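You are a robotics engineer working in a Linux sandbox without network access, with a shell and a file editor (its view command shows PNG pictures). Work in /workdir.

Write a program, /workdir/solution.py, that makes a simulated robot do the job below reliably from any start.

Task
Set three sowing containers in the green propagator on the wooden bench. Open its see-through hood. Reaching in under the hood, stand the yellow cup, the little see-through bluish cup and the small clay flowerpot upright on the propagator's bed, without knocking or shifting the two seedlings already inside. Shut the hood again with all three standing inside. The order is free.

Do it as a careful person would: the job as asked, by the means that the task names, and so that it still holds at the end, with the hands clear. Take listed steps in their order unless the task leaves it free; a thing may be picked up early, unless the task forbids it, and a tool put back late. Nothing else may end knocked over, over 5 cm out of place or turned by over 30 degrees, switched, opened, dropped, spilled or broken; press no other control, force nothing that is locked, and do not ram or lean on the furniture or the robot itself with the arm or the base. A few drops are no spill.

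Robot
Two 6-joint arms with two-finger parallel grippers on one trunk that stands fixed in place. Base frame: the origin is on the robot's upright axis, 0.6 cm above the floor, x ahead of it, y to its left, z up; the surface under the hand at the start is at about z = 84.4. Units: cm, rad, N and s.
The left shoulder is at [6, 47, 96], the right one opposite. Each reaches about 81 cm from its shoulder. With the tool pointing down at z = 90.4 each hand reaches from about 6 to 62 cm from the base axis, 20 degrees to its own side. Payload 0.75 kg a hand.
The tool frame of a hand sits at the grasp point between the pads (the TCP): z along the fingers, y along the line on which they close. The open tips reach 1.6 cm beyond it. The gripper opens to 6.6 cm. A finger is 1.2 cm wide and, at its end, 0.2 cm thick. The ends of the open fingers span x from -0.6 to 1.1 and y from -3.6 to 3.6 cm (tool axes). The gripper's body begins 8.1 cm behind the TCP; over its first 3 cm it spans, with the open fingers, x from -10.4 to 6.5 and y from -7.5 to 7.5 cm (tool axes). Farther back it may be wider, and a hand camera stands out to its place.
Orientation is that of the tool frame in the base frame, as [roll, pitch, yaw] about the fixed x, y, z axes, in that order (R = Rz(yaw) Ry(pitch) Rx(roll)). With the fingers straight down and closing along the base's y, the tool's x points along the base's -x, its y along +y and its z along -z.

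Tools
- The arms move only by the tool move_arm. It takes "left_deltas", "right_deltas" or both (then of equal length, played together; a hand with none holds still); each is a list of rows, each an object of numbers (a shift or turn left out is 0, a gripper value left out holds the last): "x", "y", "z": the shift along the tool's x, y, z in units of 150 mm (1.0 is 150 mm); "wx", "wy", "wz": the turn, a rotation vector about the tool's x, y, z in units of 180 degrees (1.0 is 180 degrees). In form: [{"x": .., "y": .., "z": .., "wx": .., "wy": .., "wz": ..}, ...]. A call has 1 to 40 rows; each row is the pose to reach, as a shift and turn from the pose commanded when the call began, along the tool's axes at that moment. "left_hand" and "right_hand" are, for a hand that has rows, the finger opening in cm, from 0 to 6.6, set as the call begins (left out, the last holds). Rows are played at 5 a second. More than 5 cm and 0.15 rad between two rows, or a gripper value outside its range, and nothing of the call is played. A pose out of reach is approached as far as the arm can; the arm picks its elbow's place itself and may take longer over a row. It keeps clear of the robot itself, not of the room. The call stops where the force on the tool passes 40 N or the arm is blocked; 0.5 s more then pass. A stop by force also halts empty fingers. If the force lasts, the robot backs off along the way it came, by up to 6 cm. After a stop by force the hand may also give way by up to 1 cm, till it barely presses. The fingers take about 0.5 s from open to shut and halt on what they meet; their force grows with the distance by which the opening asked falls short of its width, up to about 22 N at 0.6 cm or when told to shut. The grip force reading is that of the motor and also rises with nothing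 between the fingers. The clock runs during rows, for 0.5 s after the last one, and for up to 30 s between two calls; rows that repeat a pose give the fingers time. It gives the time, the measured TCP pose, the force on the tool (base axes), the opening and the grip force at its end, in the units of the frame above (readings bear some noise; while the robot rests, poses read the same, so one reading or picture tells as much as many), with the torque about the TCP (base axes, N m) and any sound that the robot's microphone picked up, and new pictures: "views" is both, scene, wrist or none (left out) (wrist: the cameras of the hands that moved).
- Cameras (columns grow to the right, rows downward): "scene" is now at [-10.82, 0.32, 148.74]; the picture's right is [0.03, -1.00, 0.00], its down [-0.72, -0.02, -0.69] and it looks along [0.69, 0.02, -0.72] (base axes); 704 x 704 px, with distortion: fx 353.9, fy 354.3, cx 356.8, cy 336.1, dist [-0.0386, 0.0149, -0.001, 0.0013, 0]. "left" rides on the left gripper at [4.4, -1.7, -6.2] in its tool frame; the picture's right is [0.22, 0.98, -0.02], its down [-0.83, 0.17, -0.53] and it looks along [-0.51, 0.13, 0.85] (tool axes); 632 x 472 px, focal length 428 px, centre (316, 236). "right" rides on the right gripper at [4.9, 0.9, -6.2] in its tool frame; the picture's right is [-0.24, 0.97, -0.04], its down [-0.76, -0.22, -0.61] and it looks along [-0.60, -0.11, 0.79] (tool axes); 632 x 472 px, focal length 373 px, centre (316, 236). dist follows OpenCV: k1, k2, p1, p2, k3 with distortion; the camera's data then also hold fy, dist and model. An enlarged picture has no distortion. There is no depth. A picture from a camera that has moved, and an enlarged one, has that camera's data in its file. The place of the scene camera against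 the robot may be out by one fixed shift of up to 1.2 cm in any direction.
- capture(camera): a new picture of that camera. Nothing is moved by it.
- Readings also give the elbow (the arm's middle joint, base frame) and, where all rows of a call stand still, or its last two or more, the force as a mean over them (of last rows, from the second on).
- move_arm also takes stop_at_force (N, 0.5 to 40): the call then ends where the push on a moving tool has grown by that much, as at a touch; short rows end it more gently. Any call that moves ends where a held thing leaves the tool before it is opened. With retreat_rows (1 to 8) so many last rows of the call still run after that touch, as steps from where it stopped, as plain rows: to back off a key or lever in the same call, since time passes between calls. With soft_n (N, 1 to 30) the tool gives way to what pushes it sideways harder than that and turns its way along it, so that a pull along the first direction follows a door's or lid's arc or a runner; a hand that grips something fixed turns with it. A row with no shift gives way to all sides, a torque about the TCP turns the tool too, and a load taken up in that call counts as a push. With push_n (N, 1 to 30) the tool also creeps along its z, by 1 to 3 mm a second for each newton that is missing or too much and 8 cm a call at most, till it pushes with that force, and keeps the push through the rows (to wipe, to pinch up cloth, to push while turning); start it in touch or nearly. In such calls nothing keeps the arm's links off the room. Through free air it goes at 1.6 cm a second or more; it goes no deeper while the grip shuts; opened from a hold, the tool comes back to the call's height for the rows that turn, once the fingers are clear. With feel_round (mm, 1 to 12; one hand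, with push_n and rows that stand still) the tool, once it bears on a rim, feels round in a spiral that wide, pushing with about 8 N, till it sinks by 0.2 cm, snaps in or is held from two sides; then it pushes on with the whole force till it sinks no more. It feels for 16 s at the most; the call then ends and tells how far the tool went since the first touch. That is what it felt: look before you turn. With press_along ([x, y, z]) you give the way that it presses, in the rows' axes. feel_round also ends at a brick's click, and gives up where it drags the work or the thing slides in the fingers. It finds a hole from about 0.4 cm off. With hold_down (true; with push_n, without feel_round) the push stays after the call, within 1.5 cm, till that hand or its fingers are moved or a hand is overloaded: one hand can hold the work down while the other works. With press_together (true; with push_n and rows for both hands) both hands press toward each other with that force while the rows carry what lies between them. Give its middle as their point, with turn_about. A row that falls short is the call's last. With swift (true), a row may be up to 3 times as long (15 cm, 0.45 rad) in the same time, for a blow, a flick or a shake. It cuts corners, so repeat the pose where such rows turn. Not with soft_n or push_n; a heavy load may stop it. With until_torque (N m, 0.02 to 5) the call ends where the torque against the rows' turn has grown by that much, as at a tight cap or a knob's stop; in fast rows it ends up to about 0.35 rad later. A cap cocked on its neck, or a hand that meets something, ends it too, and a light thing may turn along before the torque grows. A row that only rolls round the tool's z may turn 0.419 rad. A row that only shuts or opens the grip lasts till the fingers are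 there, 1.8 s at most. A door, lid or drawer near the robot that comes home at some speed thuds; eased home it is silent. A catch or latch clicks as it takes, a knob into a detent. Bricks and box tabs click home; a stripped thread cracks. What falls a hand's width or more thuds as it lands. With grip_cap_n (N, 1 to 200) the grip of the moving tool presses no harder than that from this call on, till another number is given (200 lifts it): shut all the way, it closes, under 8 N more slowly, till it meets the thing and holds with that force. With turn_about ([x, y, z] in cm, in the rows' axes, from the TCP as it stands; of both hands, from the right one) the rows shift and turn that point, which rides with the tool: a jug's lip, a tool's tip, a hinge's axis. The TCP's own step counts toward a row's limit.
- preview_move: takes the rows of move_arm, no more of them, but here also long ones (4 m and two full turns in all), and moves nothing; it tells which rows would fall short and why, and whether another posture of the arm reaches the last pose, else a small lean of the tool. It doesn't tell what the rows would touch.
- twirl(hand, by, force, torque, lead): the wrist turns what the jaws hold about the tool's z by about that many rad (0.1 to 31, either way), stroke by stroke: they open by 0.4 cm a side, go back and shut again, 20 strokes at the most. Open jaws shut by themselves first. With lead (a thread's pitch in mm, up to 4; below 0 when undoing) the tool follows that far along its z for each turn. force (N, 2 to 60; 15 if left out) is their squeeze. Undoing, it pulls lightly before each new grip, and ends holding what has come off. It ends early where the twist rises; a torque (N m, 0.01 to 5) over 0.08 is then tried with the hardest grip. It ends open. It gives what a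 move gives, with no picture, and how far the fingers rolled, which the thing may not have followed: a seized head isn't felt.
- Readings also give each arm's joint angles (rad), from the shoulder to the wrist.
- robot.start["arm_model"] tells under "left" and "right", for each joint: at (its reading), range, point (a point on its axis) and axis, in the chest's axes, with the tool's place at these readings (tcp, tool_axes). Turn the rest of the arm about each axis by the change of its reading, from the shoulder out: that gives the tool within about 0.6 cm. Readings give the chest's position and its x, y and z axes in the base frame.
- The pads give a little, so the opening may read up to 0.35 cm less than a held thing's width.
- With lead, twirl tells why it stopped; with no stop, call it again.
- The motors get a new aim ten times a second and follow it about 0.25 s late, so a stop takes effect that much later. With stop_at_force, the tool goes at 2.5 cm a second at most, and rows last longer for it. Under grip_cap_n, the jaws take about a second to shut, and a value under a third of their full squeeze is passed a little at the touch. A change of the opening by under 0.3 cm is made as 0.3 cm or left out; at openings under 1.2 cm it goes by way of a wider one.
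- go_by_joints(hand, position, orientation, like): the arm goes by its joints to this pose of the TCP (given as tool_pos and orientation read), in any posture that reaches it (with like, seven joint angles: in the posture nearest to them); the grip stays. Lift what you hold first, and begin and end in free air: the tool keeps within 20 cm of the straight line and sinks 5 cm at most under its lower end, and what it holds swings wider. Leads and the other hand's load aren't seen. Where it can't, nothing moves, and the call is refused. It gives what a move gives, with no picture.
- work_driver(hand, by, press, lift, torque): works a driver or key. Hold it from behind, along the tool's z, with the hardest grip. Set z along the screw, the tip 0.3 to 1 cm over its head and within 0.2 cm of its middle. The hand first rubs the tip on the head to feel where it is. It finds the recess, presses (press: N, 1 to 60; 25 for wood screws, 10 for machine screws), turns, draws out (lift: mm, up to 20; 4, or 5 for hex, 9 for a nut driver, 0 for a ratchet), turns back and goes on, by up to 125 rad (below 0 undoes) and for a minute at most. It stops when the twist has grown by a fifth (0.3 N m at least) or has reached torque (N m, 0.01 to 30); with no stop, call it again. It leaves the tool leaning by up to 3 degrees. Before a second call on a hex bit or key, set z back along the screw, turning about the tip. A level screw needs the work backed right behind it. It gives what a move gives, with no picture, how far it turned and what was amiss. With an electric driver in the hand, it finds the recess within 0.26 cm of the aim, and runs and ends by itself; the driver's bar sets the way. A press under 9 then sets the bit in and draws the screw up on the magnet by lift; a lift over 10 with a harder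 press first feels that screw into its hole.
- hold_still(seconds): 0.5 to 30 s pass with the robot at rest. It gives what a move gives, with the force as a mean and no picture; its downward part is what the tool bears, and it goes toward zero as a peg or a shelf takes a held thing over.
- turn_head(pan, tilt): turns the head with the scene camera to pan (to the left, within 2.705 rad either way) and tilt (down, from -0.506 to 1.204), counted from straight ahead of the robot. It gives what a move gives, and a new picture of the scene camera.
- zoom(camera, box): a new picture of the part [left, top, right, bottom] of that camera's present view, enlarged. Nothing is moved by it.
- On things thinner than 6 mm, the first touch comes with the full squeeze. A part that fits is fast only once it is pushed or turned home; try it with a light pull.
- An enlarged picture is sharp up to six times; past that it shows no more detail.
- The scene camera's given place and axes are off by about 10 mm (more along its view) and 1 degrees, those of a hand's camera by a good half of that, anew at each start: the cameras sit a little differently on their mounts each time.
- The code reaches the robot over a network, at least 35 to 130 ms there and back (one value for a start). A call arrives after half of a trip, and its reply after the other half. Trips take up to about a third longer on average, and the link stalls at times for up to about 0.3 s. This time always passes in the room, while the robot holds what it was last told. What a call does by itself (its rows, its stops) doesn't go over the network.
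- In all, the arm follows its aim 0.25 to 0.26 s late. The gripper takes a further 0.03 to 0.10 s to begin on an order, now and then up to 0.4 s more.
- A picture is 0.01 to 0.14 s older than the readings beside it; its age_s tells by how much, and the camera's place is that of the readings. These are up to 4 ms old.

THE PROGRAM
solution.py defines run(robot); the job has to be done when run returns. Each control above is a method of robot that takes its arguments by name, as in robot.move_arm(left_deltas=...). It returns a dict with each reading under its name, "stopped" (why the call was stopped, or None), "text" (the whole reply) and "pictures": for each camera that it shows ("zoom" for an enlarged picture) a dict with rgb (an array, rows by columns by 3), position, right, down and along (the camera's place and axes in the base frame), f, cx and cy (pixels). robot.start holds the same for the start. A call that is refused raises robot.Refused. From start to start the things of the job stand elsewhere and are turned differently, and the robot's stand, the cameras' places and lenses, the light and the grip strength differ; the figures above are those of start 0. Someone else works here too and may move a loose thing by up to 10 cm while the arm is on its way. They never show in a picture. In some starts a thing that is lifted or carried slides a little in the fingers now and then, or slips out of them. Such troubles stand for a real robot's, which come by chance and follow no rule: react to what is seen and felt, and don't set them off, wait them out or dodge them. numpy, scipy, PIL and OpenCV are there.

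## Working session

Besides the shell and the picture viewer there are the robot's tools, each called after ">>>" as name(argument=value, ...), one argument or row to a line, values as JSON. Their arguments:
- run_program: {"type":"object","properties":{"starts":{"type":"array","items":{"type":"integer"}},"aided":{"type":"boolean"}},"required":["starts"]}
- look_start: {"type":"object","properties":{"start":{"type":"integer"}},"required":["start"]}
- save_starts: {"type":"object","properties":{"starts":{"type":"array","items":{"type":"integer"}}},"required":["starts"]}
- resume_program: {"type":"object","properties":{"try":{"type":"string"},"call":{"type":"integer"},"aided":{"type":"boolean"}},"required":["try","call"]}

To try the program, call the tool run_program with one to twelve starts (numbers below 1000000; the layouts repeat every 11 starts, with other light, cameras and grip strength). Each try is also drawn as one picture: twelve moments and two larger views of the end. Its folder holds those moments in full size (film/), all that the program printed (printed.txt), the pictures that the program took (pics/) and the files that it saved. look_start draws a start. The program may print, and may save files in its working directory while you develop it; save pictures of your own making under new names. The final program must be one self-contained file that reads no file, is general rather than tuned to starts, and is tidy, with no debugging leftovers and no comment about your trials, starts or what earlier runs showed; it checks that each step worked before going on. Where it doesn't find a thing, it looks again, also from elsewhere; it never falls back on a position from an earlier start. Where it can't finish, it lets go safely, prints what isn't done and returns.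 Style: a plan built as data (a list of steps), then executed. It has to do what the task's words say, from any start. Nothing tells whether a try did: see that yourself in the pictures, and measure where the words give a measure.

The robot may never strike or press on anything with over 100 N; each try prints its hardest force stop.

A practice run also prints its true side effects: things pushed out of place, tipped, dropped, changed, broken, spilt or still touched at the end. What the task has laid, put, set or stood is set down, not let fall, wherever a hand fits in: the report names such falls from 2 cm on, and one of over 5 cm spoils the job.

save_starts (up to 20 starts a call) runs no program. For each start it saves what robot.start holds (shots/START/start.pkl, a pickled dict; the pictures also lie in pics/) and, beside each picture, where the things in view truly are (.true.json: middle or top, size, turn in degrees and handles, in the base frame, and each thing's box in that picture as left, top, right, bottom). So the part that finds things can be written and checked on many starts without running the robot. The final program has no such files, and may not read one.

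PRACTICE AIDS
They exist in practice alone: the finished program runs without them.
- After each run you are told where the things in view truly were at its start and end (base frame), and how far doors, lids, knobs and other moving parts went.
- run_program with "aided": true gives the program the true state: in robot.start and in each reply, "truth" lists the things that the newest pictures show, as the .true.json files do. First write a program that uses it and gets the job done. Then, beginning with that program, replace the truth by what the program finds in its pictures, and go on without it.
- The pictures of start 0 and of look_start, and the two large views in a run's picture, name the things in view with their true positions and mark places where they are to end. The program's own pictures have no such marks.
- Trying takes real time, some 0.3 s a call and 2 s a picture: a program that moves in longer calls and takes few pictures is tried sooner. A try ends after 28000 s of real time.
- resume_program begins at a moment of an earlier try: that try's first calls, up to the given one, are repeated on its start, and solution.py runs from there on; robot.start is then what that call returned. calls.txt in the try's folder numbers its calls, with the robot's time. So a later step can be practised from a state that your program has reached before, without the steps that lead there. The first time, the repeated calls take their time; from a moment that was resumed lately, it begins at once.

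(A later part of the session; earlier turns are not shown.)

```bash
cd /workdir; cp solution.py dev/old/solution_026.py; cat src/b_vision.py src/f_find.py
```

```text
# --------------------------------------------------------------------------------------
# Pictures, and the fitting of outlines to them
# --------------------------------------------------------------------------------------

DIRECTIONS = 8


def camera_frame(picture):
    """A picture's camera as a frame: x to the right, y down, z along its view."""
    frame = np.eye(4)
    frame[:3] = np.transpose([picture[key] for key in ("right", "down", "along", "position")])
    return frame_of(motion_of(frame))


def halved(picture):
    """A picture without distortion at half its size."""
    rgb = cv2.resize(np.asarray(picture["rgb"]), None, fx=0.5, fy=0.5, interpolation=cv2.INTER_AREA)
    return dict(rgb=rgb, f=picture["f"] / 2,
                cx=picture["cx"] / 2 - 0.25, cy=picture["cy"] / 2 - 0.25)


def direction_index(normals):
    angles = np.arctan2(normals[:, 1], normals[:, 0])
    return np.rint(angles * DIRECTIONS / np.pi).astype(int) % DIRECTIONS


class View:
    """A picture together with the frame in which its camera is believed to be."""

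    def __init__(self, picture, frame):
        self.frame = frame
        self.focal = np.array([picture["f"], picture.get("fy", picture["f"])])
        self.centre = np.array([picture["cx"], picture["cy"]])
        self.distortion = picture.get("dist")
        self.size = np.array(picture["rgb"].shape[1::-1])
        self.rgb = cv2.GaussianBlur(np.asarray(picture["rgb"], np.float32), (0, 0), 1.1)
        red, green, blue = np.moveaxis(np.log(self.rgb + 25), -1, 0)
        self.tone = np.dstack([(red + green + blue) / 4, 1.6 * (red - green),
                               0.5 * (red + green) - blue])
        self.hidden = np.zeros(self.rgb.shape[:2], np.uint8)
        self._edge_distances = None

    @property
    def eye(self):
        return self.frame[:3, 3]

    def copy(self):
        view = copy.copy(self)
        view.hidden = self.hidden.copy()
        return view

    def pixels(self, points, frame=None):
        """Where points show; those behind the camera fall far outside the picture."""
        seen = local(self.frame if frame is None else frame, points)
        flat = seen[..., :2] / np.maximum(seen[..., 2:], 1e-3)
        if self.distortion is not None:
            k1, k2, p1, p2, k3 = self.distortion
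            x, y = np.moveaxis(np.clip(flat, -2, 2), -1, 0)
            r = x * x + y * y
            bulge = k1 * r + k2 * r * r + k3 * r ** 3
            flat = flat + (r < 3.5)[..., None] * np.stack(
                [x * bulge + 2 * p1 * x * y + p2 * (r + 2 * x * x),
                 y * bulge + p1 * (r + 2 * y * y) + 2 * p2 * x * y], -1)
        return self.centre + self.focal * flat

    def at(self, image, pixels):
        """An image's values at the nearest pixels."""
        index = np.clip(np.rint(pixels), 0, self.size - 1).astype(int)
        return image[index[..., 1], index[..., 0]]

    def shows(self, pixels):
        inside = ((pixels >= 3) & (pixels < self.size - 3)).all(-1)
        return inside & (self.at(self.hidden, pixels) == 0)

    def hide_balls(self, centres, radii):
        """Leaves out of all fits what these balls cover."""
        depths = local(self.frame, centres)[:, Z]
        for pixel, depth, radius in zip(self.pixels(centres), depths, radii):
            if depth > radius and np.abs(pixel).max() < 3000:
                size = int(self.focal[0] * radius / depth) + 3
                cv2.circle(self.hidden, (int(pixel[0]), int(pixel[1])), size, 1, -1)

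    def hull(self, points):
        return cv2.convexHull(np.int32(np.clip(self.pixels(points), -9000, 9000)))

    def hide_hull(self, points, border):
        """Leaves out of all fits what a convex body covers, and a border of some pixels."""
        if local(self.frame, points)[:, Z].min() > 0.2:
            hull = self.hull(points)
            cv2.fillConvexPoly(self.hidden, hull, 1)
            cv2.polylines(self.hidden, [hull], True, 1, 2 * border + 1)

    def uncover_hull(self, points):
        if len(points) > 2 and local(self.frame, points)[:, Z].min() > 0.2:
            cv2.fillConvexPoly(self.hidden, self.hull(points), 0)

    def edge_distances(self):
        """For each direction of edges, every pixel's distance from the nearest such edge."""
        if self._edge_distances is None:
            smooth = cv2.GaussianBlur(self.tone, (0, 0), 1.0)
            dx, dy = (cv2.Sobel(smooth, cv2.CV_32F, i, 1 - i) / 8 for i in (1, 0))
            xx, xy, yy = (dx * dx).sum(-1), (dx * dy).sum(-1), (dy * dy).sum(-1)
            strength, angle = np.sqrt(xx + yy), 0.5 * np.arctan2(2 * xy, xx - yy)
            floor = 1e4 * max(0.008, 2.2 * np.median(strength))
            edges = cv2.Canny(np.int16(1e4 * strength * np.cos(angle)),
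                              np.int16(1e4 * strength * np.sin(angle)),
                              floor, 1.7 * floor, L2gradient=True) > 0
            self._edge_distances = np.stack([
                cv2.distanceTransform(
                    np.uint8(~(edges & (np.abs(wrap(2 * (angle - direction))) < 0.7))),
                    cv2.DIST_L2, 3)
                for direction in np.arange(DIRECTIONS) * np.pi / DIRECTIONS])
        return self._edge_distances

    def edge_match(self, outline):
        """How well an outline lies on edges as it is (0 to 1); what is hidden counts a little."""
        here = self.pixels(outline[:, :3])
        along = self.pixels(outline[:, :3] + 0.01 * outline[:, 3:6]) - here
        gaps = self.at(np.moveaxis(self.edge_distances(), 0, -1), here)
        gaps = gaps[np.arange(len(here)), direction_index(along[:, ::-1] * [1, -1])]
        match = np.where(self.shows(here), np.exp(-gaps ** 2 / 32), 0.3)
        return np.average(match, weights=outline[:, 6])

    def nearest_edges(self, pixels, normals, reach):
        """How far along each normal the best edge lies, and how clear it is (0 to 1)."""
        offsets = np.arange(-reach - 1.5, reach + 1.6, 0.5)
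        across = pixels[:, None] + normals[:, None] * offsets[:, None]
        sideways = normals[:, None, ::-1] * [1, -1]
        profile = np.mean([cv2.remap(self.tone, np.float32(across + k * sideways), None,
                                     cv2.INTER_LINEAR, borderMode=cv2.BORDER_REPLICATE)
                           for k in (-3, -1.5, 0, 1.5, 3)], 0)
        step = length(profile[:, 4:] - profile[:, :-4])
        peaks = step[:, 1:-1] * (step[:, 1:-1] >= np.maximum(step[:, 2:], step[:, :-2]))
        clear = peaks ** 2 / (peaks ** 2 + 0.03 ** 2)
        offsets = offsets[3:-3]
        best = np.argmax(np.sqrt(peaks) * clear * np.exp(-0.5 * (offsets / reach) ** 2), 1)
        return offsets[best], clear[np.arange(len(best)), best]


# An outline is an array of rows: a point, the edge's direction there, and a weight that
# is 0 where the edge doesn't show.

def straight_edge(start, end, count, weight=1.0):
    start, end = np.array(start, float), np.array(end, float)
    rows = np.empty((count, 7))
    rows[:, :3] = start + (end - start) * ((np.arange(count) + 0.5) / count)[:, None]
    rows[:, 3:6], rows[:, 6] = unit(end - start), weight
    return rows


def round_edge(radius, height, angles, weight=1.0):
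    cos, sin = np.cos(angles), np.sin(angles)
    return np.stack(np.broadcast_arrays(radius * cos, radius * sin, height, -sin, cos, 0.0,
                                        weight), -1)


def rod_edges(start, end, radius, eye, count, outward=np.zeros(3)):
    """Both flanks of a rod; with outward, only those that face outward along each axis."""
    start, end = np.array(start, float), np.array(end, float)
    flank = radius * unit(np.cross(end - start, eye - start))
    return [straight_edge(start + n, end + n, count, (n * outward > -1e-9).all())
            for n in (flank, -flank)]


def carried(frame, outline):
    """An outline given in a frame, in the frame's parent."""
    return np.c_[place(frame, outline[:, :3]), outline[:, 3:6] @ frame[:3, :3].T, outline[:, 6]]


@dataclass
class Fit:
    values: np.ndarray
    information: np.ndarray  # what the picture alone tells about the values
    support: float           # the share of the visible outline that lies on edges
    visible: float           # the share of the outline that is in the picture


def fit_outline(view, model, spread, search=True):
    """Finds the values for which model(values), an outline and a camera frame, fits a view.

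    The values are expected near 0, with the given standard deviations.
    """
    spread = np.array(spread, float)

    def pixels(u):
        outline, frame = model(u * spread)
        return view.pixels(outline[:, :3], frame)

    def linearised(u):
        outline, frame = model(u * spread)
        here, slope = slopes(pixels, u)
        along = unit(view.pixels(outline[:, :3] + 0.01 * outline[:, 3:6], frame) - here)
        seen = (outline[:, 6] > 0) & view.shows(here)
        share = outline[seen, 6].sum() / outline[:, 6].sum()
        return here[seen], slope[seen], along[seen, ::-1] * [1, -1], outline[seen, 6], share

    def refined(u):
        for reach in (8, 5, 3, 2, 2):
            here, slope, normals, weights, share = linearised(u)
            if len(here) < 12:
                return Fit(u * spread, np.zeros((len(u), len(u))), 0.0, share)
            offsets, clear = view.nearest_edges(here, normals, reach)
            across, step = np.einsum("ni,nik->nk", normals, slope), 0 * u
            for _ in range(4):
                trust = weights * clear / (1 + ((offsets - across @ step) / (0.3 * reach)) ** 2)
                information = 0.5 * across.T @ (across * trust[:, None])
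                step = np.linalg.solve(information + np.eye(len(u)),
                                       0.5 * across.T @ (trust * offsets) - u)
            u = u + step
        support = np.average(clear * np.exp(-(offsets - across @ step) ** 2 / 3), weights=weights)
        return Fit(u * spread, information / np.outer(spread, spread), support, share)

    def searched(u, blurs, random):
        """An annealed random search on the distances to edges."""
        here, slope, normals, weights, _ = linearised(u)
        if len(here) < 12:
            return u
        directions = direction_index(normals)
        motion = np.einsum("nik,nil->kl", slope, slope) / len(here)
        best = u[None]
        for scatter, blur in zip(blurs, blurs[1:]):
            root = np.linalg.cholesky(inverse(np.eye(len(u)) + motion / scatter ** 2))
            trials = best[random.integers(len(best), size=2000)]
            trials = np.vstack([best, trials + random.normal(size=trials.shape) @ root.T])
            moved = here + np.tensordot(trials - u, slope, (1, 2))
            index = np.clip(moved + 0.5, 0, view.size - 1).astype(int)
            gaps = view.edge_distances()[directions, index[..., 1], index[..., 0]]
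            cost = np.minimum(gaps / (2 * blur), 1) @ weights / weights.sum()
            best = trials[np.argsort(cost + 0.003 * (trials ** 2).sum(1))[:40]]
        return best[0]

    starts = [np.zeros(len(spread))]
    if search:
        random = np.random.default_rng(0)
        for blurs in ((1e3, 16, 11, 8), (1e3, 8, 8, 6), (1e3, 5, 5, 4)):
            starts.append(searched(searched(starts[0], blurs, random), (6, 4, 3, 2), random))
    return max(map(refined, starts),
               key=lambda fit: fit.support - 0.003 * ((fit.values / spread) ** 2).sum())


# --------------------------------------------------------------------------------------
# Finding the propagator with the head's camera
# --------------------------------------------------------------------------------------

ROUGH_BENCH_HEIGHT = 84.4


class Head:
    """The scene camera."""

    def __init__(self, robot, arms):
        self.robot, self.arms = robot, arms
        self.stand = np.eye(4)  # the robot's base frame in the world
        self.mount = np.eye(4)  # the camera's true frame in the one that is reported
        self.picture = robot.start["pictures"]["scene"]
        self.angles = np.array(robot.start["head pan, tilt"])

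    @property
    def frame(self):
        return self.stand @ camera_frame(self.picture) @ self.mount

    def turn_by(self, pan, tilt):
        self.angles = np.clip(self.angles + [pan, tilt], [-1.5, 0.2], [1.5, 1.15])
        reply = self.robot.turn_head(pan=float(self.angles[0]), tilt=float(self.angles[1]))
        self.picture = reply["pictures"]["scene"]

    def aim(self, point):
        x, y, z = np.transpose([self.frame[:3, Z], unit(point - self.frame[:3, 3])])
        self.turn_by(wrap(np.diff(np.arctan2(y, x))[0]), -np.diff(np.arcsin(z))[0])

    def view_of(self, picture):
        view = View(picture, self.frame @ inverse(camera_frame(self.picture))
                    @ camera_frame(picture))
        for arm in self.arms:
            centres, radii = arm.balls(arm.q[None], arm.width)
            view.hide_balls(centres[0], radii + 0.3)
        return view

    def close_view(self, point, radius):
        """An enlarged picture of what lies within a radius of a point."""
        wide = View(self.picture, self.frame)
        half = np.clip(radius * wide.focal[0] / local(self.frame, point)[Z],
                       wide.size.min() / 12, wide.size.min() / 2)
        middle = np.clip(wide.pixels(point), half, wide.size - half)
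        box = [int(edge) for edge in np.r_[middle - half, middle + half]]
        return self.view_of(self.robot.zoom(camera="scene", box=box)["pictures"]["zoom"])

    def set_frame(self, frame):
        """Takes the camera to be at this frame in the world, on a robot that stands level."""
        reported = camera_frame(self.picture)
        heading = turn(Z, motion_of(frame @ inverse(reported))[5])
        self.stand = shift(*frame[:3, 3]) @ heading @ shift(*-reported[:3, 3])
        self.mount = inverse(self.stand @ reported) @ frame
        for arm in self.arms:
            arm.stand = self.stand


def mean_at(view, image, points):
    """An image's mean over each set of points, and the share of the set that shows."""
    pixels = view.pixels(points)
    shown = view.shows(pixels)
    return (view.at(image, pixels) * shown).sum(-1) / np.maximum(shown.sum(-1), 1), shown.mean(-1)


def peaks(places, scores, count, apart):
    """The indices of the best scores whose places lie well apart."""
    found = []
    for _ in range(count):
        found.append(np.argmax(scores))
        scores = np.where(length(places - places[found[-1]]) < apart, -np.inf, scores)
    return found


def redness_at(view, frames, points):
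    """For each frame, how light and red a view is at its points, and the share that shows."""
    return mean_at(view, view.tone @ [0.5, 1, 0], spread_over(frames, points))


def propagator_guesses(view):
    """Frames, best first, at which a view shows a green slab of the base's size on wood."""
    inside = np.vstack([grid([-10, -3, 4], [-18, -9, 0, 9, 18], [BED_HEIGHT]),
                        grid([BASE_LOW[X]], np.linspace(-19, 19, 8), [2])])
    borders = [grid([-15, -17], np.linspace(-19, 19, 6), [0])]
    borders += [grid([-13, -9, -5], [y], [2]) for y in (-25, 25)]
    poses = grid(np.arange(15, 95, 1.5), np.arange(-100, 100, 1.5), np.arange(-0.5, 0.51, 0.1))
    frames = shift(poses[:, 0], poses[:, 1], ROUGH_BENCH_HEIGHT) @ turn(Z, poses[:, 2])
    green, shown = redness_at(view, frames, inside)
    front, right, left = [np.maximum(wood - green, 0) * np.minimum(2 * share, 1) for wood, share
                          in (redness_at(view, frames, border) for border in borders)]
    return frames[peaks(poses, np.minimum(2 * shown, 1) * front * (right + left), 2, 15)]


def base_offset(view):
    """The small shift and turn at which the base's silhouette best parts green from wood."""
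    outline = base_outline(view.eye)
    points, along = outline[outline[:, 6] > 0, :3], outline[outline[:, 6] > 0, 3:6]
    outward = unit(np.cross(along, view.eye - points))
    outward *= np.sign((outward * (points - [0, 0, BED_HEIGHT / 2])).sum(1))[:, None]
    poses = grid(*[np.arange(-7, 7.1, 0.5)] * 2, np.arange(-0.21, 0.22, 0.03))
    frames = shift(poses[:, 0], poses[:, 1]) @ turn(Z, poses[:, 2])
    redness = view.tone @ [0.5, 1, 0]
    outer, inner = (view.pixels(spread_over(frames, points + k * outward)) for k in (0.7, -0.7))
    steps = np.clip(view.at(redness, outer) - view.at(redness, inner), 0, 0.4)
    return frames[np.argmax((steps * view.shows(outer) * view.shows(inner)).sum(1))]


def hood_angle_guess(view):
    """The hood's angle at which its outline lies nearest to the edges in a view."""
    angles = np.radians(np.arange(0, 51))
    return angles[np.argmax([view.edge_match(hood_outline(a, view.eye)) for a in angles])]


def fit_propagator(view, angle, looseness=1.0):
    """The fit of the propagator's outline, the camera's frame and the hood's angle.

    With no angle, the base alone is fitted.
    """
    def model(values):
        frame = shift(*values[6] * unit(view.eye)) @ frame_of(values[:6]) @ view.frame
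        if angle is None:
            return base_outline(view.eye), frame
        return propagator_outline(angle + values[7], view.eye), frame

    spread = np.r_[looseness * np.array([0.4, 0.4, 0.4, 0.015, 0.015, 0.03, 2.0]), 0.03]
    fit = fit_outline(view, model, spread, search=angle is not None)
    DEBUG('propagator', view, *model(fit.values), fit)
    return fit, model(fit.values)[1], (angle or 0) + fit.values[7]


def refit_propagator(view, frame):
    """As fit_propagator, for a camera near this frame and any angle of the hood."""
    view.frame = frame
    view.frame = fit_propagator(view, hood_angle_guess(view))[1]
    return fit_propagator(view, hood_angle_guess(view))


def find_propagator(head):
    """Makes the propagator's frame the world's, and returns the hood's angle."""
    for pan in (0, 0.4, -0.8, -0.4, 1.6):
        head.set_frame(camera_frame(head.picture))
        head.turn_by(pan, 0)
        for guess in propagator_guesses(head.view_of(head.picture)):
            head.set_frame(inverse(guess) @ camera_frame(head.picture))
            head.aim(np.array([0, -20, 0]))
            view = head.close_view(np.array([0, 0, 10]), 36)
            view.frame = inverse(base_offset(view)) @ view.frame
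            starts = [fit_propagator(view, None)[1],
                      *shift(*np.outer(unit(view.eye), [0, 2.5, -2.5])) @ view.frame]
            fit, frame, angle = max((refit_propagator(view, start) for start in starts),
                                    key=lambda result: result[0].support)
            if fit.support > 0.5 and fit.visible > 0.6:
                head.set_frame(frame)
                return angle
    raise Trouble("the propagator is nowhere to be seen")


def measure_hood(head):
    view = head.close_view(np.array([0, 0, 14]), 36)
    fit, _, angle = fit_propagator(view, hood_angle_guess(view), 0.2)
    if fit.support < 0.4:
        raise Trouble("the hood can't be made out")
    return angle
```

```bash
cd /workdir && cat src/i_survey.py src/l_run.py
```

```text
# --------------------------------------------------------------------------------------
# Steps that look: what is known about the job, and how it is found out
# --------------------------------------------------------------------------------------

PARKED = np.array([1.75, 0.15, 1.3, 0, 1.7, 0])
MOST_SETBACKS = 3


class Job:
    """The robot, and all that it has found out."""

    def __init__(self, robot):
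        self.robot = robot
        self.arms = left, right = Arm(robot, "left"), Arm(robot, "right")
        left.other, right.other = right, left
        self.head = Head(robot, self.arms)
        self.scene, self.surveyed = None, False
        self.views = []            # of the bench, since it was last surveyed
        self.free = False          # the cells over the bench that have been seen through
        self.trying = ()           # the grasp to shun if the step at hand fails
        self.confirmed = set()     # the containers that a hand has seen stand on the bed
        self.setbacks = Counter()  # for each container

    @property
    def kinds(self):
        """The containers that haven't been given up."""
        return [kind for kind in CONTAINERS if self.setbacks[kind] < MOST_SETBACKS]

    @property
    def ready_arms(self):
        return [arm for arm in self.arms if arm.wood is not None]

    def note(self, **changes):
        self.scene = replace(self.scene, **changes)

    def note_clutter(self):
        for view in self.views:
            self.free = self.free | seen_through(view, self.scene, Clutter.centres())
        self.note(clutter=map_clutter(self.free))

    def learn_from(self, trouble):
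        """Shuns a grasp that failed; after a setback, the bench is to be mapped more closely."""
        if self.trying:
            self.note(awkward=self.scene.awkward + self.trying)
        self.trying = ()
        if isinstance(trouble, Setback):
            self.setbacks[trouble.kind] += 1
            self.surveyed = False
            self.note(clutter_allowance=self.scene.clutter_allowance / 3)


def parking_joints(arm):
    return PARKED * [SIDES[arm.side], 1, 1, 1, 1, 1]


def swing_arms_aside(job):
    """Raises the arms and swings them out of the head's view, away from the bench."""
    for arm in job.arms:
        parked = parking_joints(arm)
        stops = [arm.q, RAISED, np.r_[parked[0], RAISED[1:]], parked]
        if np.abs(arm.q - parked).max() > 0.1:
            arm.follow(np.vstack([joint_line(a, b) for a, b in zip(stops, stops[1:])]), 20.0)


def park(job, *arms):
    for arm in arms:
        if np.abs(arm.q - parking_joints(arm)).max() > 0.1:
            go(arm, parking_joints(arm), job.scene, 4.0)


def locate_propagator(job):
    scene = Scene(find_propagator(job.head))
    for y in (-60, -20):
        job.head.aim(np.array([0, y, 0]))
        job.views.append(job.head.view_of(job.head.picture))
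    job.scene = scene
    job.note_clutter()


def calibrate_arms(job):
    """Calibrates both arms, and finds the seedlings in the same pictures."""
    looks = []
    for arm in job.arms:
        views = calibrate(arm, job.scene)
        DEBUG('calibrated', arm.side, arm.errors, len(arm.sightings))
        park(job, arm)
        tones = [wood_tone(view, job.scene.hood_angle) for view in views]
        tones = [tone for tone in tones if tone is not None]
        arm.wood = np.median(tones, 0) if tones else None
        looks += views
    if not job.ready_arms:
        raise Trouble("the hands' cameras don't make out the propagator")
    job.views += looks
    nearest = sorted(looks, key=lambda view: length(view.eye))[:8]
    job.note(seedlings=seedlings_in(nearest + [job.head.close_view(np.array([0, 0, 8]), 24)]))
    DEBUG('seedlings', [(p.foot, round(p.radius, 2)) for p in job.scene.seedlings])


def overlook(job, point):
    """A view of a point on the bench from the nearer hand, or None if it can't get one."""
    for arm in sorted(job.ready_arms, key=lambda arm: length(arm.root(arm.errors)[:3, 3] - point)):
        poses = viewing_poses(arm, job.scene, point, (-np.pi, np.pi), (0.7, 1.25), (26, 40))
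        eyes = arm.camera(poses)[:, :3, 3]
        sight = point + (eyes - point) * np.linspace(0.1, 0.6, 6)[:, None, None]
        behind_hood = box_distance(local(hood_frame(job.scene.hood_angle), sight),
                                   HOOD_LOW, HOOD_HIGH).min(0, initial=9) < 2
        costs = behind_hood - unit(eyes - point)[:, Z] + 0.1 * joint_distance(arm.q, poses)
        if len(poses):
            park(job, arm.other)
            go(arm, poses[np.argmin(costs)], job.scene, 5.0)
            arm.grip(WIDE_OPEN, 2)
            return arm.view()
    return None


def search_points(job, kind):
    """Where a container was last seen, if at all, and the points at which to look for it."""
    known = [pot for pot in job.scene.containers.values() if pot.kind == kind]
    return known, [pot.foot for pot in known] + [np.array([5.0, y, 0.0]) for y in (-30, -60, 0)]


def search_by_head(job, kind):
    """Yields what the head takes for a container, each with how sure that is."""
    known, points = search_points(job, kind)
    for point in points:
        job.head.aim(point)
        view = job.head.view_of(job.head.picture)
        wood = wood_tone(view, job.scene.hood_angle)
        for guess in [] if wood is None else known + container_guesses(view, kind, wood):
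            close = job.head.close_view(guess.middle, 11)
            yield examine(without_nearer_pots(close, guess, job.scene), guess, wood)


def search_by_hands(job, kind):
    """Yields what the hands' cameras take for a container, each with how sure that is."""
    known, points = search_points(job, kind)
    for point in points:
        view = overlook(job, point)
        wood = view and wood_tone(view, job.scene.hood_angle)
        for guess in [] if wood is None else known + container_guesses(view, kind, wood):
            yield examine(without_nearer_pots(view, guess, job.scene), guess, wood)


def find_container(job, kind):
    """Looks where it was last seen, then all over, then from the hands."""
    most, best = 0.0, None
    for search, enough in ((search_by_head, (SURE + LIKELY) / 2), (search_by_hands, LIKELY)):
        for sureness, pot in search(job, kind):
            DEBUG('examined', pot, round(sureness, 2))
            most, best = (sureness, pot) if sureness > most else (most, best)
            if most > SURE:
                break
        park(job, *job.arms)
        if most > enough:
            job.scene = job.scene.with_pot(best)
            return
    raise Setback(kind, "is nowhere to be seen")


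def seems_gone(job, pot):
    """Whether the head has a clear view of a container's place, and doesn't see it there."""
    view = without_nearer_pots(job.head.close_view(pot.middle, 11), pot, job.scene)
    found, fit = fit_pot(view, pot, pot_spread(0.5))
    DEBUG('still there', found, round(fit.support, 2), round(fit.visible, 2), length(found.foot - pot.foot).round(2))
    return fit.visible > 0.45 and (fit.support < 0.42 or length(found.foot - pot.foot) > 1.8)


def look_for_container(job, kind):
    """Finds a container, unless it is still where it was seen to stand on the bed."""
    if kind not in job.confirmed or seems_gone(job, job.scene.containers[kind]):
        job.confirmed.discard(kind)
        find_container(job, kind)


def check_containers(job, but=None):
    """Makes sure that the containers are still where they were last seen."""
    pots = [job.scene.containers[kind] for kind in job.kinds if kind != but]
    if pots:
        job.head.aim(np.mean([pot.foot for pot in pots], 0))
    for pot in pots:
        if seems_gone(job, pot):
            park(job, *job.arms)
            find_container(job, pot.kind)
            found = job.scene.containers[pot.kind]
            if length(found.foot - pot.foot) > 1.8 or is_set(found) != is_set(pot):
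                raise Trouble(f"the {pot.kind.name} has moved")


def look_round_containers(job):
    """Finds out how much room there is round the containers."""
    pots = sorted(job.scene.containers.values(), key=lambda pot: pot.foot[Y])
    job.views += filter(None, [overlook(job, pot.middle) for pot in pots if not is_set(pot)])
    job.note_clutter()
    DEBUG('clutter', job.scene)
    job.views, job.surveyed = [], True
    park(job, *job.arms)


def look_at_hood(job):
    job.head.aim(np.array([0, -10, 5]))
    job.note(hood_angle=measure_hood(job.head))
    DEBUG('hood', round(np.degrees(job.scene.hood_angle), 1))


# --------------------------------------------------------------------------------------
# The plan
# --------------------------------------------------------------------------------------

ATTEMPTS = 12


class Step:
    """One thing to do: what it is called, and the action with its arguments."""

    def __init__(self, title, action, *arguments):
        self.title, self.action, self.arguments = title, action, arguments


def looking_plan(job):
    """How to find out how things stand, and what is left of getting to know the bench."""
    plan = []
    if not job.scene:
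        plan += [Step("swing the arms aside", swing_arms_aside),
                 Step("find the propagator", locate_propagator)]
    if not (job.scene and job.scene.seedlings):
        plan += [Step("calibrate the arms and find the seedlings", calibrate_arms)]
    plan += [Step("take the hands clear", park, *job.arms), Step("look at the hood", look_at_hood)]
    plan += [Step(f"find the {kind.name}", look_for_container, kind) for kind in job.kinds]
    if not job.surveyed:
        plan += [Step("look round the containers", look_round_containers)]
    return plan


def hood_steps(scene, angle):
    title = "open the hood" if angle else "shut the hood"
    return [] if hood_is_at(scene, angle) else [Step(title, swing_hood, angle)]


def moving_steps(kind, move):
    where = "the bed" if move.spot[Z] else "a handier place on the bench"
    return (moving_steps(kind, move.stopover) if move.stopover else []) + [
        Step("check where the containers are", check_containers),
        Step(f"pick up the {kind.name}", pick_up, move.arm, kind, move.spot),
        Step(f"carry it to {where}", carry, move.arm, kind, move.spot),
        Step("stand it there", set_down, move.arm, kind, move.spot)]


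def work_plan(job):
    """What is left of the job, as things were last seen."""
    scene, arms, plan = job.scene, job.ready_arms, []
    kinds = [kind for kind in job.kinds if not is_set(scene.containers[kind])]
    if kinds:
        open_angle = scene.hood_angle if hood_is_at(scene, HOOD_OPEN) else HOOD_OPEN - 0.01
        for kind in kinds:
            move = rescue_move(arms, scene.containers[kind], replace(scene, hood_angle=open_angle))
            if move:
                plan += hood_steps(scene, HOOD_SHUT) + moving_steps(kind, move)
                scene = replace(scene, hood_angle=HOOD_SHUT)
                scene = scene.with_pot(scene.containers[kind].at(shift(*move.spot)))
        plan += hood_steps(scene, HOOD_OPEN)
        scene = replace(scene, hood_angle=open_angle)
        for pot, move in choose_moves(arms, [scene.containers[kind] for kind in kinds], scene):
            DEBUG('planned', pot.kind.name, desc(move))
            plan += moving_steps(pot.kind, move)
        plan += [Step("take the hands clear", park, *job.arms),
                 Step("check that they all stand on the bed", check_containers)]
    return plan + hood_steps(scene, HOOD_SHUT)


def unloading_plan(job):
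    """How to stand a pot that is still in a hand on the nearest free place."""
    plan = []
    for arm in job.arms:
        spot = nearest_rest(arm, job.scene) if arm.load and arm.width > EMPTY_WIDTH else None
        if spot is not None:
            plan += [Step("carry it to the nearest free place", carry, arm, arm.load.kind, spot),
                     Step("stand it there", set_down, arm, arm.load.kind, spot)]
    return plan


def releasing_plan(job):
    plan = [Step("let go", let_go, arm) for arm in job.arms if arm.engaged]
    return plan + ([Step("take the hands clear", park, *job.arms)] if job.scene else [])


def execute(job, planner):
    """Builds a plan and carries it out step by step; tells whether every step worked."""
    title = "plan the next steps"
    try:
        for step in planner(job):
            title = step.title
            DEBUG('STEP', step.title, job)
            step.action(job, *step.arguments)
        return True
    except (Trouble, job.robot.Refused, ValueError, cv2.error) as trouble:
        print(f"Couldn't {title}: {trouble}.")
        DEBUG('TROUBLE', f"Couldn't {title}: {trouble}.", '' if isinstance(trouble, Trouble) else __import__('traceback').format_exc())
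        job.learn_from(trouble)
        return False


def left_undone(job):
    pots = job.scene.containers if job.scene else {}
    undone = [f"the {kind.name} isn't standing on the bed" for kind in CONTAINERS
              if not (kind in job.kinds and kind in pots and is_set(pots[kind]))]
    if job.scene and not hood_is_at(job.scene, HOOD_SHUT):
        undone.append("the hood isn't shut")
    return undone


def run(robot):
    job = Job(robot)
    for _ in range(ATTEMPTS):
        if execute(job, looking_plan) and execute(job, work_plan):
            break
        execute(job, unloading_plan)
        execute(job, releasing_plan)
    undone = left_undone(job)
    print(f"Not done: {'; '.join(undone)}." if undone else "All three stand under the shut hood.")
```

```bash
cd /workdir && cat mont.py; cat dev/load.py; ls dev; python mont.py 2>&1 | head -3
```

```text
import sys
from PIL import Image
def mont(files,out,cols=2,w=None):
    ims=[Image.open(f).convert('RGB') if isinstance(f,str) else Image.fromarray(f) for f in files]
    if w: ims=[i.resize((w,int(i.height*w/i.width)),Image.LANCZOS) for i in ims]
    W=max(i.width for i in ims); H=max(i.height for i in ims)
    M=Image.new('RGB',(W*cols,H*((len(ims)+cols-1)//cols)))
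    for k,i in enumerate(ims): M.paste(i,((k%cols)*W,(k//cols)*H))
    M.save(out)
if __name__=='__main__':
    mont(sys.argv[3:],'pics/m.png',int(sys.argv[1]),int(sys.argv[2]))
import sys,glob,os
sys.path.insert(0,'/workdir')
for _f in sorted(glob.glob('/workdir/src/*.py'))+['/workdir/dev/x_common.py']:
    exec(compile(open(_f).read(),_f,'exec'))
from mont import mont
def draw(view,outline,frame=None,im=None,col=(255,0,255),text=None):
    im=view.rgb.astype(np.uint8).copy() if im is None else im
    u=view.pixels(outline[:,:3],frame)
    for p in u[(outline[:,6]>0)&view.shows(u)]: cv2.circle(im,(int(round(p[0])),int(round(p[1]))),2,col,-1)
    if text: cv2.putText(im,text,(5,25),0,.8,(255,255,255),2)
    return im
SAVE=None
c1.py
cal6.pkl
cal8.pkl
cal9.pkl
cal_truth.pkl
carriesa.pkl
carriesb.pkl
carriesc.pkl
core0.py
e1.py
e2.py
e3.py
ed.py
exp1.py
exp2.py
f1.py
f2.py
f3.py
f4.py
f5.py
f6.py
fing6.pkl
fing8.pkl
fing9.pkl
g1.py
g2.py
g3.py
g4.py
g5.py
g6.py
g7.py
h1.py
h2.py
h3.py
h4.py
h5.py
h6.py
h7.py
held.py
held2.py
held3.py
held4.py
k1.py
k10.py
k11.py
k2.py
k3.py
k4.py
k5.py
k6.py
k7.py
k8.py
k9.py
load.py
m1.py
m2.py
m3.py
mk_held.py
old
r1.py
r2.py
ready.py
rep.py
sim.py
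unused.py
v1.py
v2.py
x_common.py
x_drop.py
Traceback (most recent call last):
  File "/workdir/mont.py", line 11, in <module>
    mont(sys.argv[3:],'pics/m.png',int(sys.argv[1]),int(sys.argv[2]))
```

```bash
cd /workdir && P=runs/026_start202/pics; python mont.py 3 500 $P/005_scene.png $P/007_zoom.png $P/009_zoom.png $P/010_scene.png $P/012_zoom.png $P/014_zoom.png; cat $P/007_zoom.json; cat dev/x_common.py | head -80; cat src/c_things.py | sed -n 1,110p
```

```text
{"position": [-12.53, 6.79, 149.98], "right": [0.6394, -0.7689, 0.0], "down": [-0.4894, -0.407, -0.7712], "along": [0.593, 0.4931, -0.6366], "f": 1035.2, "cx": 493.9, "cy": 510.8, "age_s": 0.044}import pickle, time
np.set_printoptions(suppress=True,linewidth=200,precision=2)
def truth_frame(h):
    d=np.array(h['pivot'])-h['handles'][0]; return shift(*h['pivot'])@turn(Z,np.arctan2(d[1],d[0]))@shift(-12.8,0,-6)
TNAME={'yellow cup':'yellow drinking cup','bluish cup':'dosing cup','clay flowerpot':'small clay flowerpot'}
def truth_pot(t,kind,F):
    c=local(F,t['centre']); return Pot(kind,shift(c[0],c[1],c[2]-t['size'][2]/2),t['size'][0]/2,t['size'][2])
def truth_scene(T):
    F=truth_frame(T['propagator hood'])
    H=np.zeros(Clutter.SHAPE[:2]); G=Clutter.centres(); g=G[:,:,0,:2]
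    H[(g[...,0]>30)&(g[...,1]<-37)]=25; H[(g[...,0]>28)&(g[...,1]>-19)]=20
    s=local(F,T['pressure sprayer']['centre']) if 'pressure sprayer' in T else np.array([17,-81,0])
    H[length(g-s[:2])<11]=30
    return Scene(np.radians(T['propagator hood']['now']),{k:truth_pot(T[TNAME[k.name]],k,F) for k in CONTAINERS},tuple(truth_pot(T[n+' seedling'],SEEDLING,F) for n in ('basil','mint')),Clutter(G[...,2]<H[...,None],(H==0)&(g[...,0]>-21)&(g[...,1]<-21))),inverse(F)
_dbg=[0]
def LOG(*a):
    if SAVE is None: return
    with open(SAVE+'debug.txt','a') as f: print(' '.join(map(str,a)).replace('array','').replace('np.float64',''),file=f)
TRUTH={}; T0=time.time()
def vs_truth(pot):
    t=TRUTH.get(TNAME[pot.kind.name]); s='%s mid %s tilt %.0f'%(pot.kind.name[:6],pot.middle,np.degrees(pot.tilt))
    if t is None or 'F' not in TRUTH: return s
    return s+' | true-est %s tilt %s dr %.2f%s'%(local(TRUTH['F'],t['centre'])-pot.middle,t.get('tilt',0),t['size'][0]/2-pot.radius,'' if t['n']==TRUTH['n'] else ' (old)')
def clutter_image(c,sc):
    H=np.where(c.filled.any(2),(c.filled*np.arange(1,33)).max(2)*1.5,0); L=np.where(c.filled.any(2),c.filled.argmax(2)*1.5,0)
    im=np.dstack([H*5,L*10,c.bare*120]).clip(0,255).astype(np.uint8); im=cv2.resize(im,None,fx=5,fy=5,interpolation=0)
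    P=lambda p:(int((p[1]+150)/1.5*5+2),int((p[0]+30)/1.5*5+2))
    cv2.rectangle(im,P((-13,-21)),P((13,21)),(255,255,255),1)
    for p in list(sc.containers.values())+list(sc.seedlings): cv2.circle(im,P(p.foot),int(p.radius/1.5*5),(255,255,255),1)
    return im[::-1,::-1].copy()
class Spy:
    def __init__(s,r):
        s.r=r; s.start=r.start; s.Refused=r.Refused; TRUTH['n']=0; s.note(r.start,'start')
        if 'propagator hood' in TRUTH: TRUTH['F']=truth_frame(TRUTH['propagator hood'])
    def note(s,reply,what):
        TRUTH['n']+=1; TRUTH['time']=reply.get('time',TRUTH.get('time'))
        for t in reply.get('truth') or []:
            o=TRUTH.get(t['name']); job=TRUTH.get('job')
            if o and 'centre' in t and 'hood' not in t['name'] and length(np.subtract(o['centre'],t['centre']))>.25 and job and not any(a.load and TNAME[a.load.kind.name]==t['name'] for a in job.arms):
                LOG('  !! call',TRUTH['n']-1,what,t['name'],'moved',local(TRUTH['F'],o['centre']),'->',local(TRUTH['F'],t['centre']),t.get('tilt',''),'tools',*[a.tool()[:3,3] for a in job.arms])
            TRUTH[t['name']]=dict(t,n=TRUTH['n'])
    def __getattr__(s,k):
        def f(**kw): reply=getattr(s.r,k)(**kw); s.note(reply,k); return reply
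        return f
_run=run
def run(robot): _run(Spy(robot)); LOG('END',TRUTH['time'],round(time.time()-T0))
def DEBUG(name,view=None,outline=None,frame=None,fit=None,*rest):
    if view is Ellipsis or SAVE is None: return
    if name=='lead': view.lead=outline; return
    if name=='follow':
        a=view; frame=a.lead
        with open(SAVE+'follow.txt','a') as f: print(TRUTH['n']-1,SIDES[a.side],int(fit),len(outline),*np.round(np.r_[outline[0],outline[-1],a.q,frame,a.directions,a.trim[a.directions,range(6)],(a.tool(outline[-1])-a.tool())[:3,3],a.reading[a.side+'_wrist_force']],4),file=f)
        return
    if name=='STEP' and view=='shut the hood':
        job=outline; wood=wood_tone(job.head.view_of(job.head.picture),job.scene.hood_angle)
        for p in job.scene.containers.values():
            if wood is not None and is_set(p):
                s,f=examine(without_nearer_pots(job.head.close_view(p.middle,11),p,job.scene),p,wood); LOG('  # on bed',vs_truth(f),round(s,2))
    if name=='STEP': TRUTH['job']=outline; LOG('STEP',view,'| call',TRUTH['n']-1,'t',TRUTH['time'],'real',round(time.time()-T0)); return
    if name=='hood': outline=TRUTH.get('propagator hood',{}).get('now')
    if name=='seedlings' and 'F' in TRUTH: outline=[local(TRUTH['F'],TRUTH[n+' seedling']['centre'])[:2] for n in ('basil','mint') if n+' seedling' in TRUTH]
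    if isinstance(view,Scene): cv2.imwrite(SAVE+'clutter.png',clutter_image(view.clutter,view)[...,::-1]); return
    if isinstance(view,Pot): view=vs_truth(view)
    if not isinstance(view,View): LOG('  #',name,*[x for x in (view,outline,frame,fit)+rest if x is not None]); return
    _dbg[0]+=1
    txt='%s %.2f %.2f'%(name,fit.support,fit.visible) if fit else name
    LOG('  #%03d'%_dbg[0],txt,fit.values if fit else '',*rest)
    if SAVE:
        im=(255*(view.rgb/255)**.75).astype(np.uint8)
        if outline is not None:
            u=view.pixels(outline[:,:3],frame)
            for p in u[(outline[:,6]>0)&view.shows(u)]: cv2.circle(im,(int(round(p[0])),int(round(p[1]))),2,(255,0,255),-1)
        cv2.putText(im,'%03d '%_dbg[0]+txt,(5,25),0,.8,(255,255,255),2)
        cv2.imwrite(SAVE+'d%03d_%s.jpg'%(_dbg[0],name.replace(' ','_')),im[...,::-1])
SAVE='./'
def desc(m):
    if m.arm is None: return 'NONE'
    return '%s %.1f %s lean %.0f flip %d'%(m.arm.side[0],m.cost,m.spot[:2],np.degrees(np.arccos(-m.grasp[2,2])),m.grasp[2,0]>0)+(' via ('+desc(m.stopover)+')' if m.stopover else '')
ATTEMPTS=6
# --------------------------------------------------------------------------------------
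# The things of the job. The world's frame is the propagator's: it lies on the bench
# under the middle of the bed, with x toward the hinge and z up.
# --------------------------------------------------------------------------------------

BED_HEIGHT, BED_HALF = 5.0, np.array([11.0, 19.0])
BASE_LOW, BASE_HIGH = np.array([-13.0, -21.0, 0.0]), np.array([13.0, 21.0, BED_HEIGHT])
BASE_ROUNDING, CONTROLS_DEPTH = 0.6, 2.8
HOOD_LOW, HOOD_HIGH = np.array([-12.5, -20.5, 5.2]), np.array([12.5, 20.5, 20.1])
HINGE, HANDLE = np.array([12.8, 0.0, 6.0]), np.array([-15.75, 0.0, 12.05])
HANDLE_HALF, HANDLE_RADIUS, HOOD_WALL = 5.0, 0.48, 0.3
HOOD_OPEN = np.radians(48)


def box_corners(low, high):
    return grid(*zip(low, high))


def box_edges(low, high):
    """The twelve edges of a box, each as its two ends."""
    return [(a, b) for a, b in itertools.combinations(box_corners(low, high), 2)
            if (a != b).sum() == 1]


def hood_frame(angle):
    return shift(*HINGE) @ turn(Y, angle) @ shift(*-HINGE)


def base_outline(eye):
    low, high = BASE_LOW + BASE_ROUNDING, BASE_HIGH - BASE_ROUNDING
    return np.vstack([edge for a, b in box_edges(low, high) for edge in
                      rod_edges(a, b, BASE_ROUNDING, eye, 4 + int(length(b - a) / 2),
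                                a + b - low - high)])


def hood_outline(angle, eye):
    eye = local(hood_frame(angle), eye)
    edges = [straight_edge(a, b, int(length(b - a) / 2), 0.5)
             for a, b in box_edges(HOOD_LOW, HOOD_HIGH)]
    bar = np.array([0, HANDLE_HALF - 1, 0])
    edges += rod_edges(HANDLE - bar, HANDLE + bar, HANDLE_RADIUS, eye, 10)
    for y in (HANDLE_HALF, -HANDLE_HALF):
        edges += rod_edges(HANDLE + [1, y, 0], HANDLE + [2.8, y, 0], HANDLE_RADIUS, eye, 4)
    return carried(hood_frame(angle), np.vstack(edges))


def propagator_outline(angle, eye):
    return np.vstack([base_outline(eye), hood_outline(angle, eye)])


def base_distance(points):
    return box_distance(points, BASE_LOW - [CONTROLS_DEPTH, 0, 0], BASE_HIGH)


def ground_distance(points):
    return np.minimum(points[..., Z], base_distance(points))


def ground_under(points):
    """Points dropped onto the bench or the bed."""
    points = points * [1, 1, 0]
    points[..., Z] = BED_HEIGHT * (box_distance(points, BASE_LOW, BASE_HIGH) <= 0)
    return points


def hood_distance(points, angle):
    """The distance from the hood's walls and roof."""
    points = local(hood_frame(angle), points)
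    points[..., :2] = np.abs(points[..., :2])
    return np.min([box_distance(points, np.where(axis, HOOD_HIGH - HOOD_WALL, HOOD_LOW), HOOD_HIGH)
                   for axis in np.eye(3)], 0)


def handle_distance(points, angle):
    half = np.array([0, HANDLE_HALF, 0]) + HANDLE_RADIUS
    return box_distance(local(hood_frame(angle), points), HANDLE - half,
                        np.r_[HOOD_LOW[X], HANDLE[1:]] + half)


@dataclass(frozen=True)
class Kind:
    """A kind of conical pot. Its true size is measured; its proportions are these."""
    name: str
    radius: float   # typical, at the rim
    height: float   # in rim radii
    profile: tuple  # cones, each (height, radius) below and above, as shares of the rim's
    wall: float     # its thickness in cm
    tint: tuple     # its tone less that of the bench's wood
    shade: float    # how much darker its inside may be
    heavy: bool = False

    def standing(self, foot):
        return Pot(self, shift(*foot), self.radius, self.radius * self.height)


CONTAINERS = (
    Kind("yellow cup", 3.82, 2.63, ((0, 0.785, 1, 1),), 0.32, (-0.15, 0.0, 0.73), 0.7),
    Kind("bluish cup", 3.03, 2.0, ((0, 0.807, 1, 1),), 0.3, (0.0, -0.41, -0.44), 0.15),
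    Kind("clay flowerpot", 3.8, 1.75, ((0, 0.704, 0.8, 0.925), (0.8, 0.99, 1, 1)), 0.4,
         (-0.43, 0.45, 0.15), 0.7, heavy=True))
SEEDLING = Kind("seedling", 3.3, 1.9, ((0, 0.72, 1, 1),), 0.2, (-0.6, -0.3, -0.35), 0.0)


@dataclass(frozen=True, eq=False)
class Pot:
    """A container or a seedling's pot; its frame lies in the middle of its foot."""
    kind: Kind
    frame: np.ndarray
    radius: float
    height: float
```

View /workdir/pics/m.png

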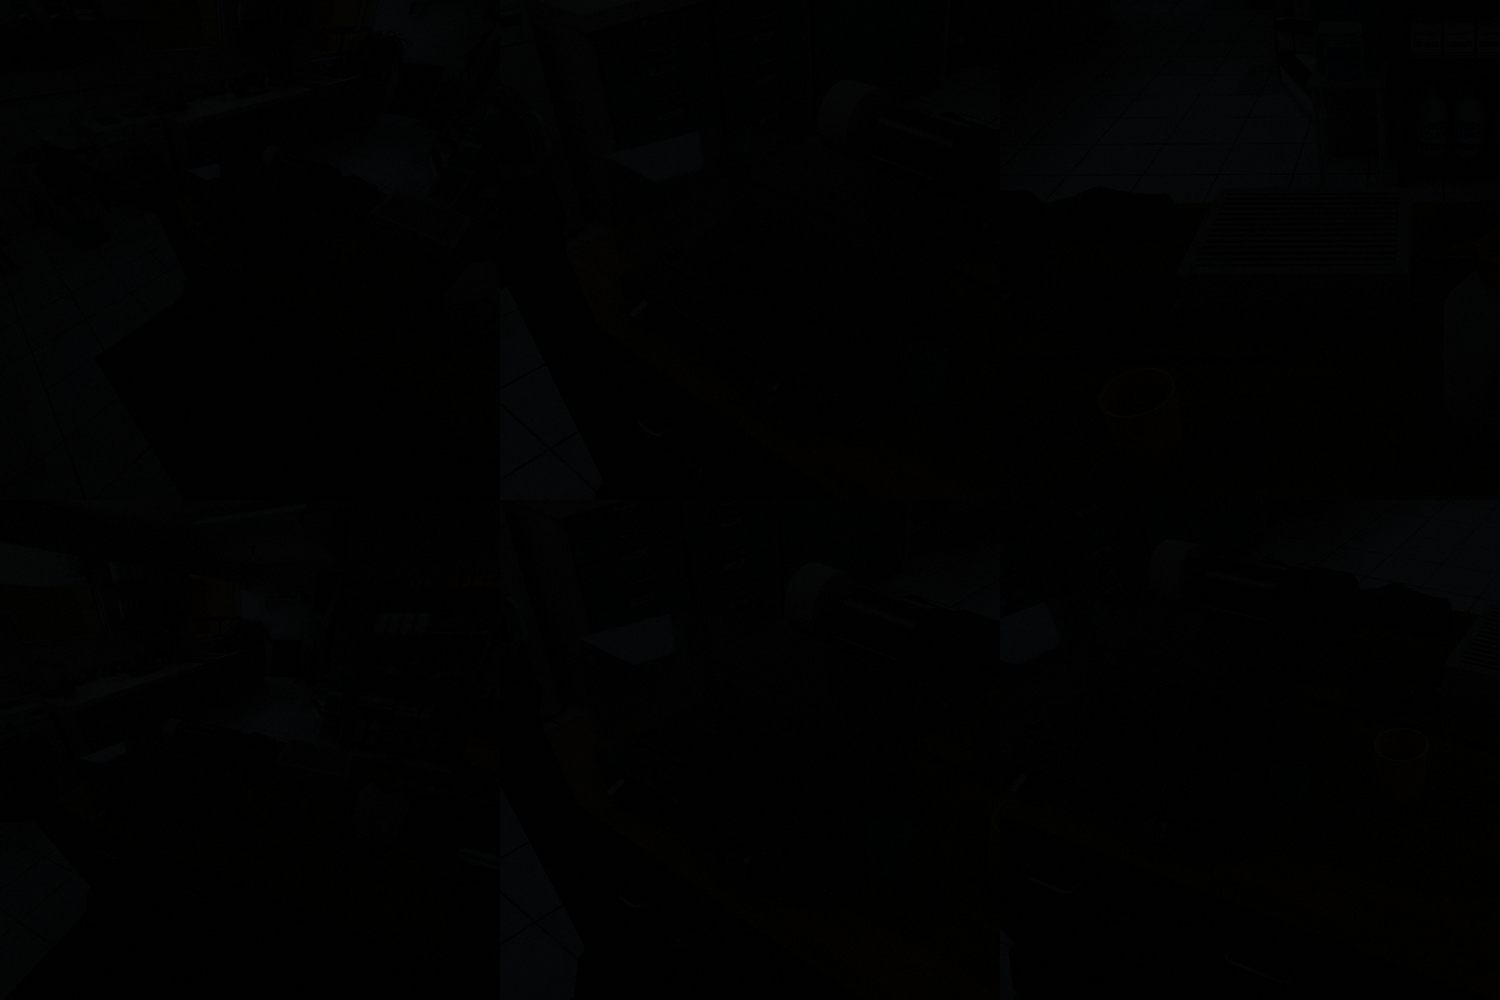

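```bash
cd /workdir && python - <<'E'
import glob,numpy as np,json
from PIL import Image
fs=sorted(glob.glob('runs/026_start202/pics/*.png'))
print(len(fs))
for f in fs[:12]+fs[12::25]:
    a=np.asarray(Image.open(f).convert('RGB')); print(f[-14:],a.shape,a.mean((0,1)).round(1),np.percentile(a,[50,90,99,100]))
print()
r=[]
for d in sorted(glob.glob('shots/*')):
    row=[]
    for c in ('scene','left','right'):
        g=glob.glob(d+'/pics/*%s.png'%c)
        a=np.asarray(Image.open(g[0]).convert('RGB')); row.append(round(a.mean(),0))
    r.append((d[6:],*row))
for k in (1,2,3):
    s=sorted(r,key=lambda x:x[k]); print([(x[0],x[k]) for x in s[:6]],[(x[0],x[k]) for x in s[-4:]])
E
```

```text
303
s/000_left.png (472, 632, 3) [129.  119.4  96.6] [117. 178. 255. 255.]
/000_right.png (472, 632, 3) [101.9  91.9  78. ] [ 81. 181. 231. 255.]
/000_scene.png (704, 704, 3) [1.5 1.7 1.7] [ 1.  4.  6. 10.]
/005_scene.png (704, 704, 3) [1.5 1.7 1.7] [ 1.  4.  6. 10.]
/006_scene.png (704, 704, 3) [1.5 1.7 1.7] [ 1.  4.  6. 10.]
s/007_zoom.png (704, 704, 3) [1.4 1.6 1.5] [ 1.  3.  7. 11.]
/008_scene.png (704, 704, 3) [1.2 1.3 1.1] [ 1.  3.  6. 11.]
s/009_zoom.png (704, 704, 3) [2.  2.1 2. ] [ 1.  5.  8. 11.]
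/010_scene.png (704, 704, 3) [1.3 1.4 1.3] [ 1.  3.  6. 10.]
/011_scene.png (704, 704, 3) [1.4 1.6 1.6] [ 1.  4.  6. 11.]
s/012_zoom.png (704, 704, 3) [1.4 1.6 1.4] [ 1.  3.  7. 10.]
/013_scene.png (704, 704, 3) [1.2 1.3 1.3] [ 1.  3.  6. 10.]
s/014_zoom.png (704, 704, 3) [1.4 1.5 1.3] [ 1.  3.  7. 10.]
s/039_zoom.png (704, 704, 3) [1.4 1.8 1.7] [ 1.  4.  7. 11.]
s/064_zoom.png (704, 704, 3) [1.5 1.6 1.3] [ 1.  3.  7. 10.]
s/089_zoom.png (704, 704, 3) [1.4 1.7 1.5] [ 1.  4.  7. 10.]
s/114_zoom.png (704, 704, 3) [1.4 1.8 1.7] [ 1.  4.  7. 11.]
s/139_zoom.png (704, 704, 3) [1.4 1.6 1.5] [ 1.  4.  7. 11.]
s/164_zoom.png (704, 704, 3) [1.7 1.9 1.9] [ 1.  4.  7. 10.]
s/189_zoom.png (704, 704, 3) [1.5 1.6 1.3] [ 1.  3.  7. 11.]
s/214_zoom.png (704, 704, 3) [1.7 1.9 1.8] [ 1.  4.  7. 10.]
s/239_zoom.png (704, 704, 3) [1.4 1.5 1.3] [ 1.  3.  7. 11.]
s/264_zoom.png (704, 704, 3) [1.4 1.7 1.5] [ 1.  4.  7. 11.]
s/289_zoom.png (704, 704, 3) [1.5 1.6 1.3] [ 1.  3.  7. 11.]

[('43', np.float64(55.0)), ('33', np.float64(74.0)), ('118', np.float64(76.0)), ('47', np.float64(78.0)), ('65', np.float64(79.0)), ('10', np.float64(80.0))] [('59', np.float64(121.0)), ('4', np.float64(126.0)), ('32', np.float64(128.0)), ('34', np.float64(140.0))]
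[('69', np.float64(79.0)), ('900078', np.float64(82.0)), ('0', np.float64(83.0)), ('25', np.float64(83.0)), ('3', np.float64(83.0)), ('61', np.float64(85.0))] [('66', np.float64(130.0)), ('30', np.float64(132.0)), ('32', np.float64(141.0)), ('29', np.float64(148.0))]
[('10', np.float64(62.0)), ('12', np.float64(71.0)), ('42', np.float64(72.0)), ('75', np.float64(73.0)), ('54', np.float64(74.0)), ('56', np.float64(74.0))] [('60', np.float64(130.0)), ('38', np.float64(138.0)), ('74', np.float64(147.0)), ('116', np.float64(154.0))]
```

>>> save_starts(
  starts=[202,204],
)

```text
shots/202: start.pkl, pics/000_scene.true.json, pics/000_right.true.json, pics/000_left.true.json
shots/204: start.pkl, pics/000_scene.true.json, pics/000_right.true.json, pics/000_left.true.json
```

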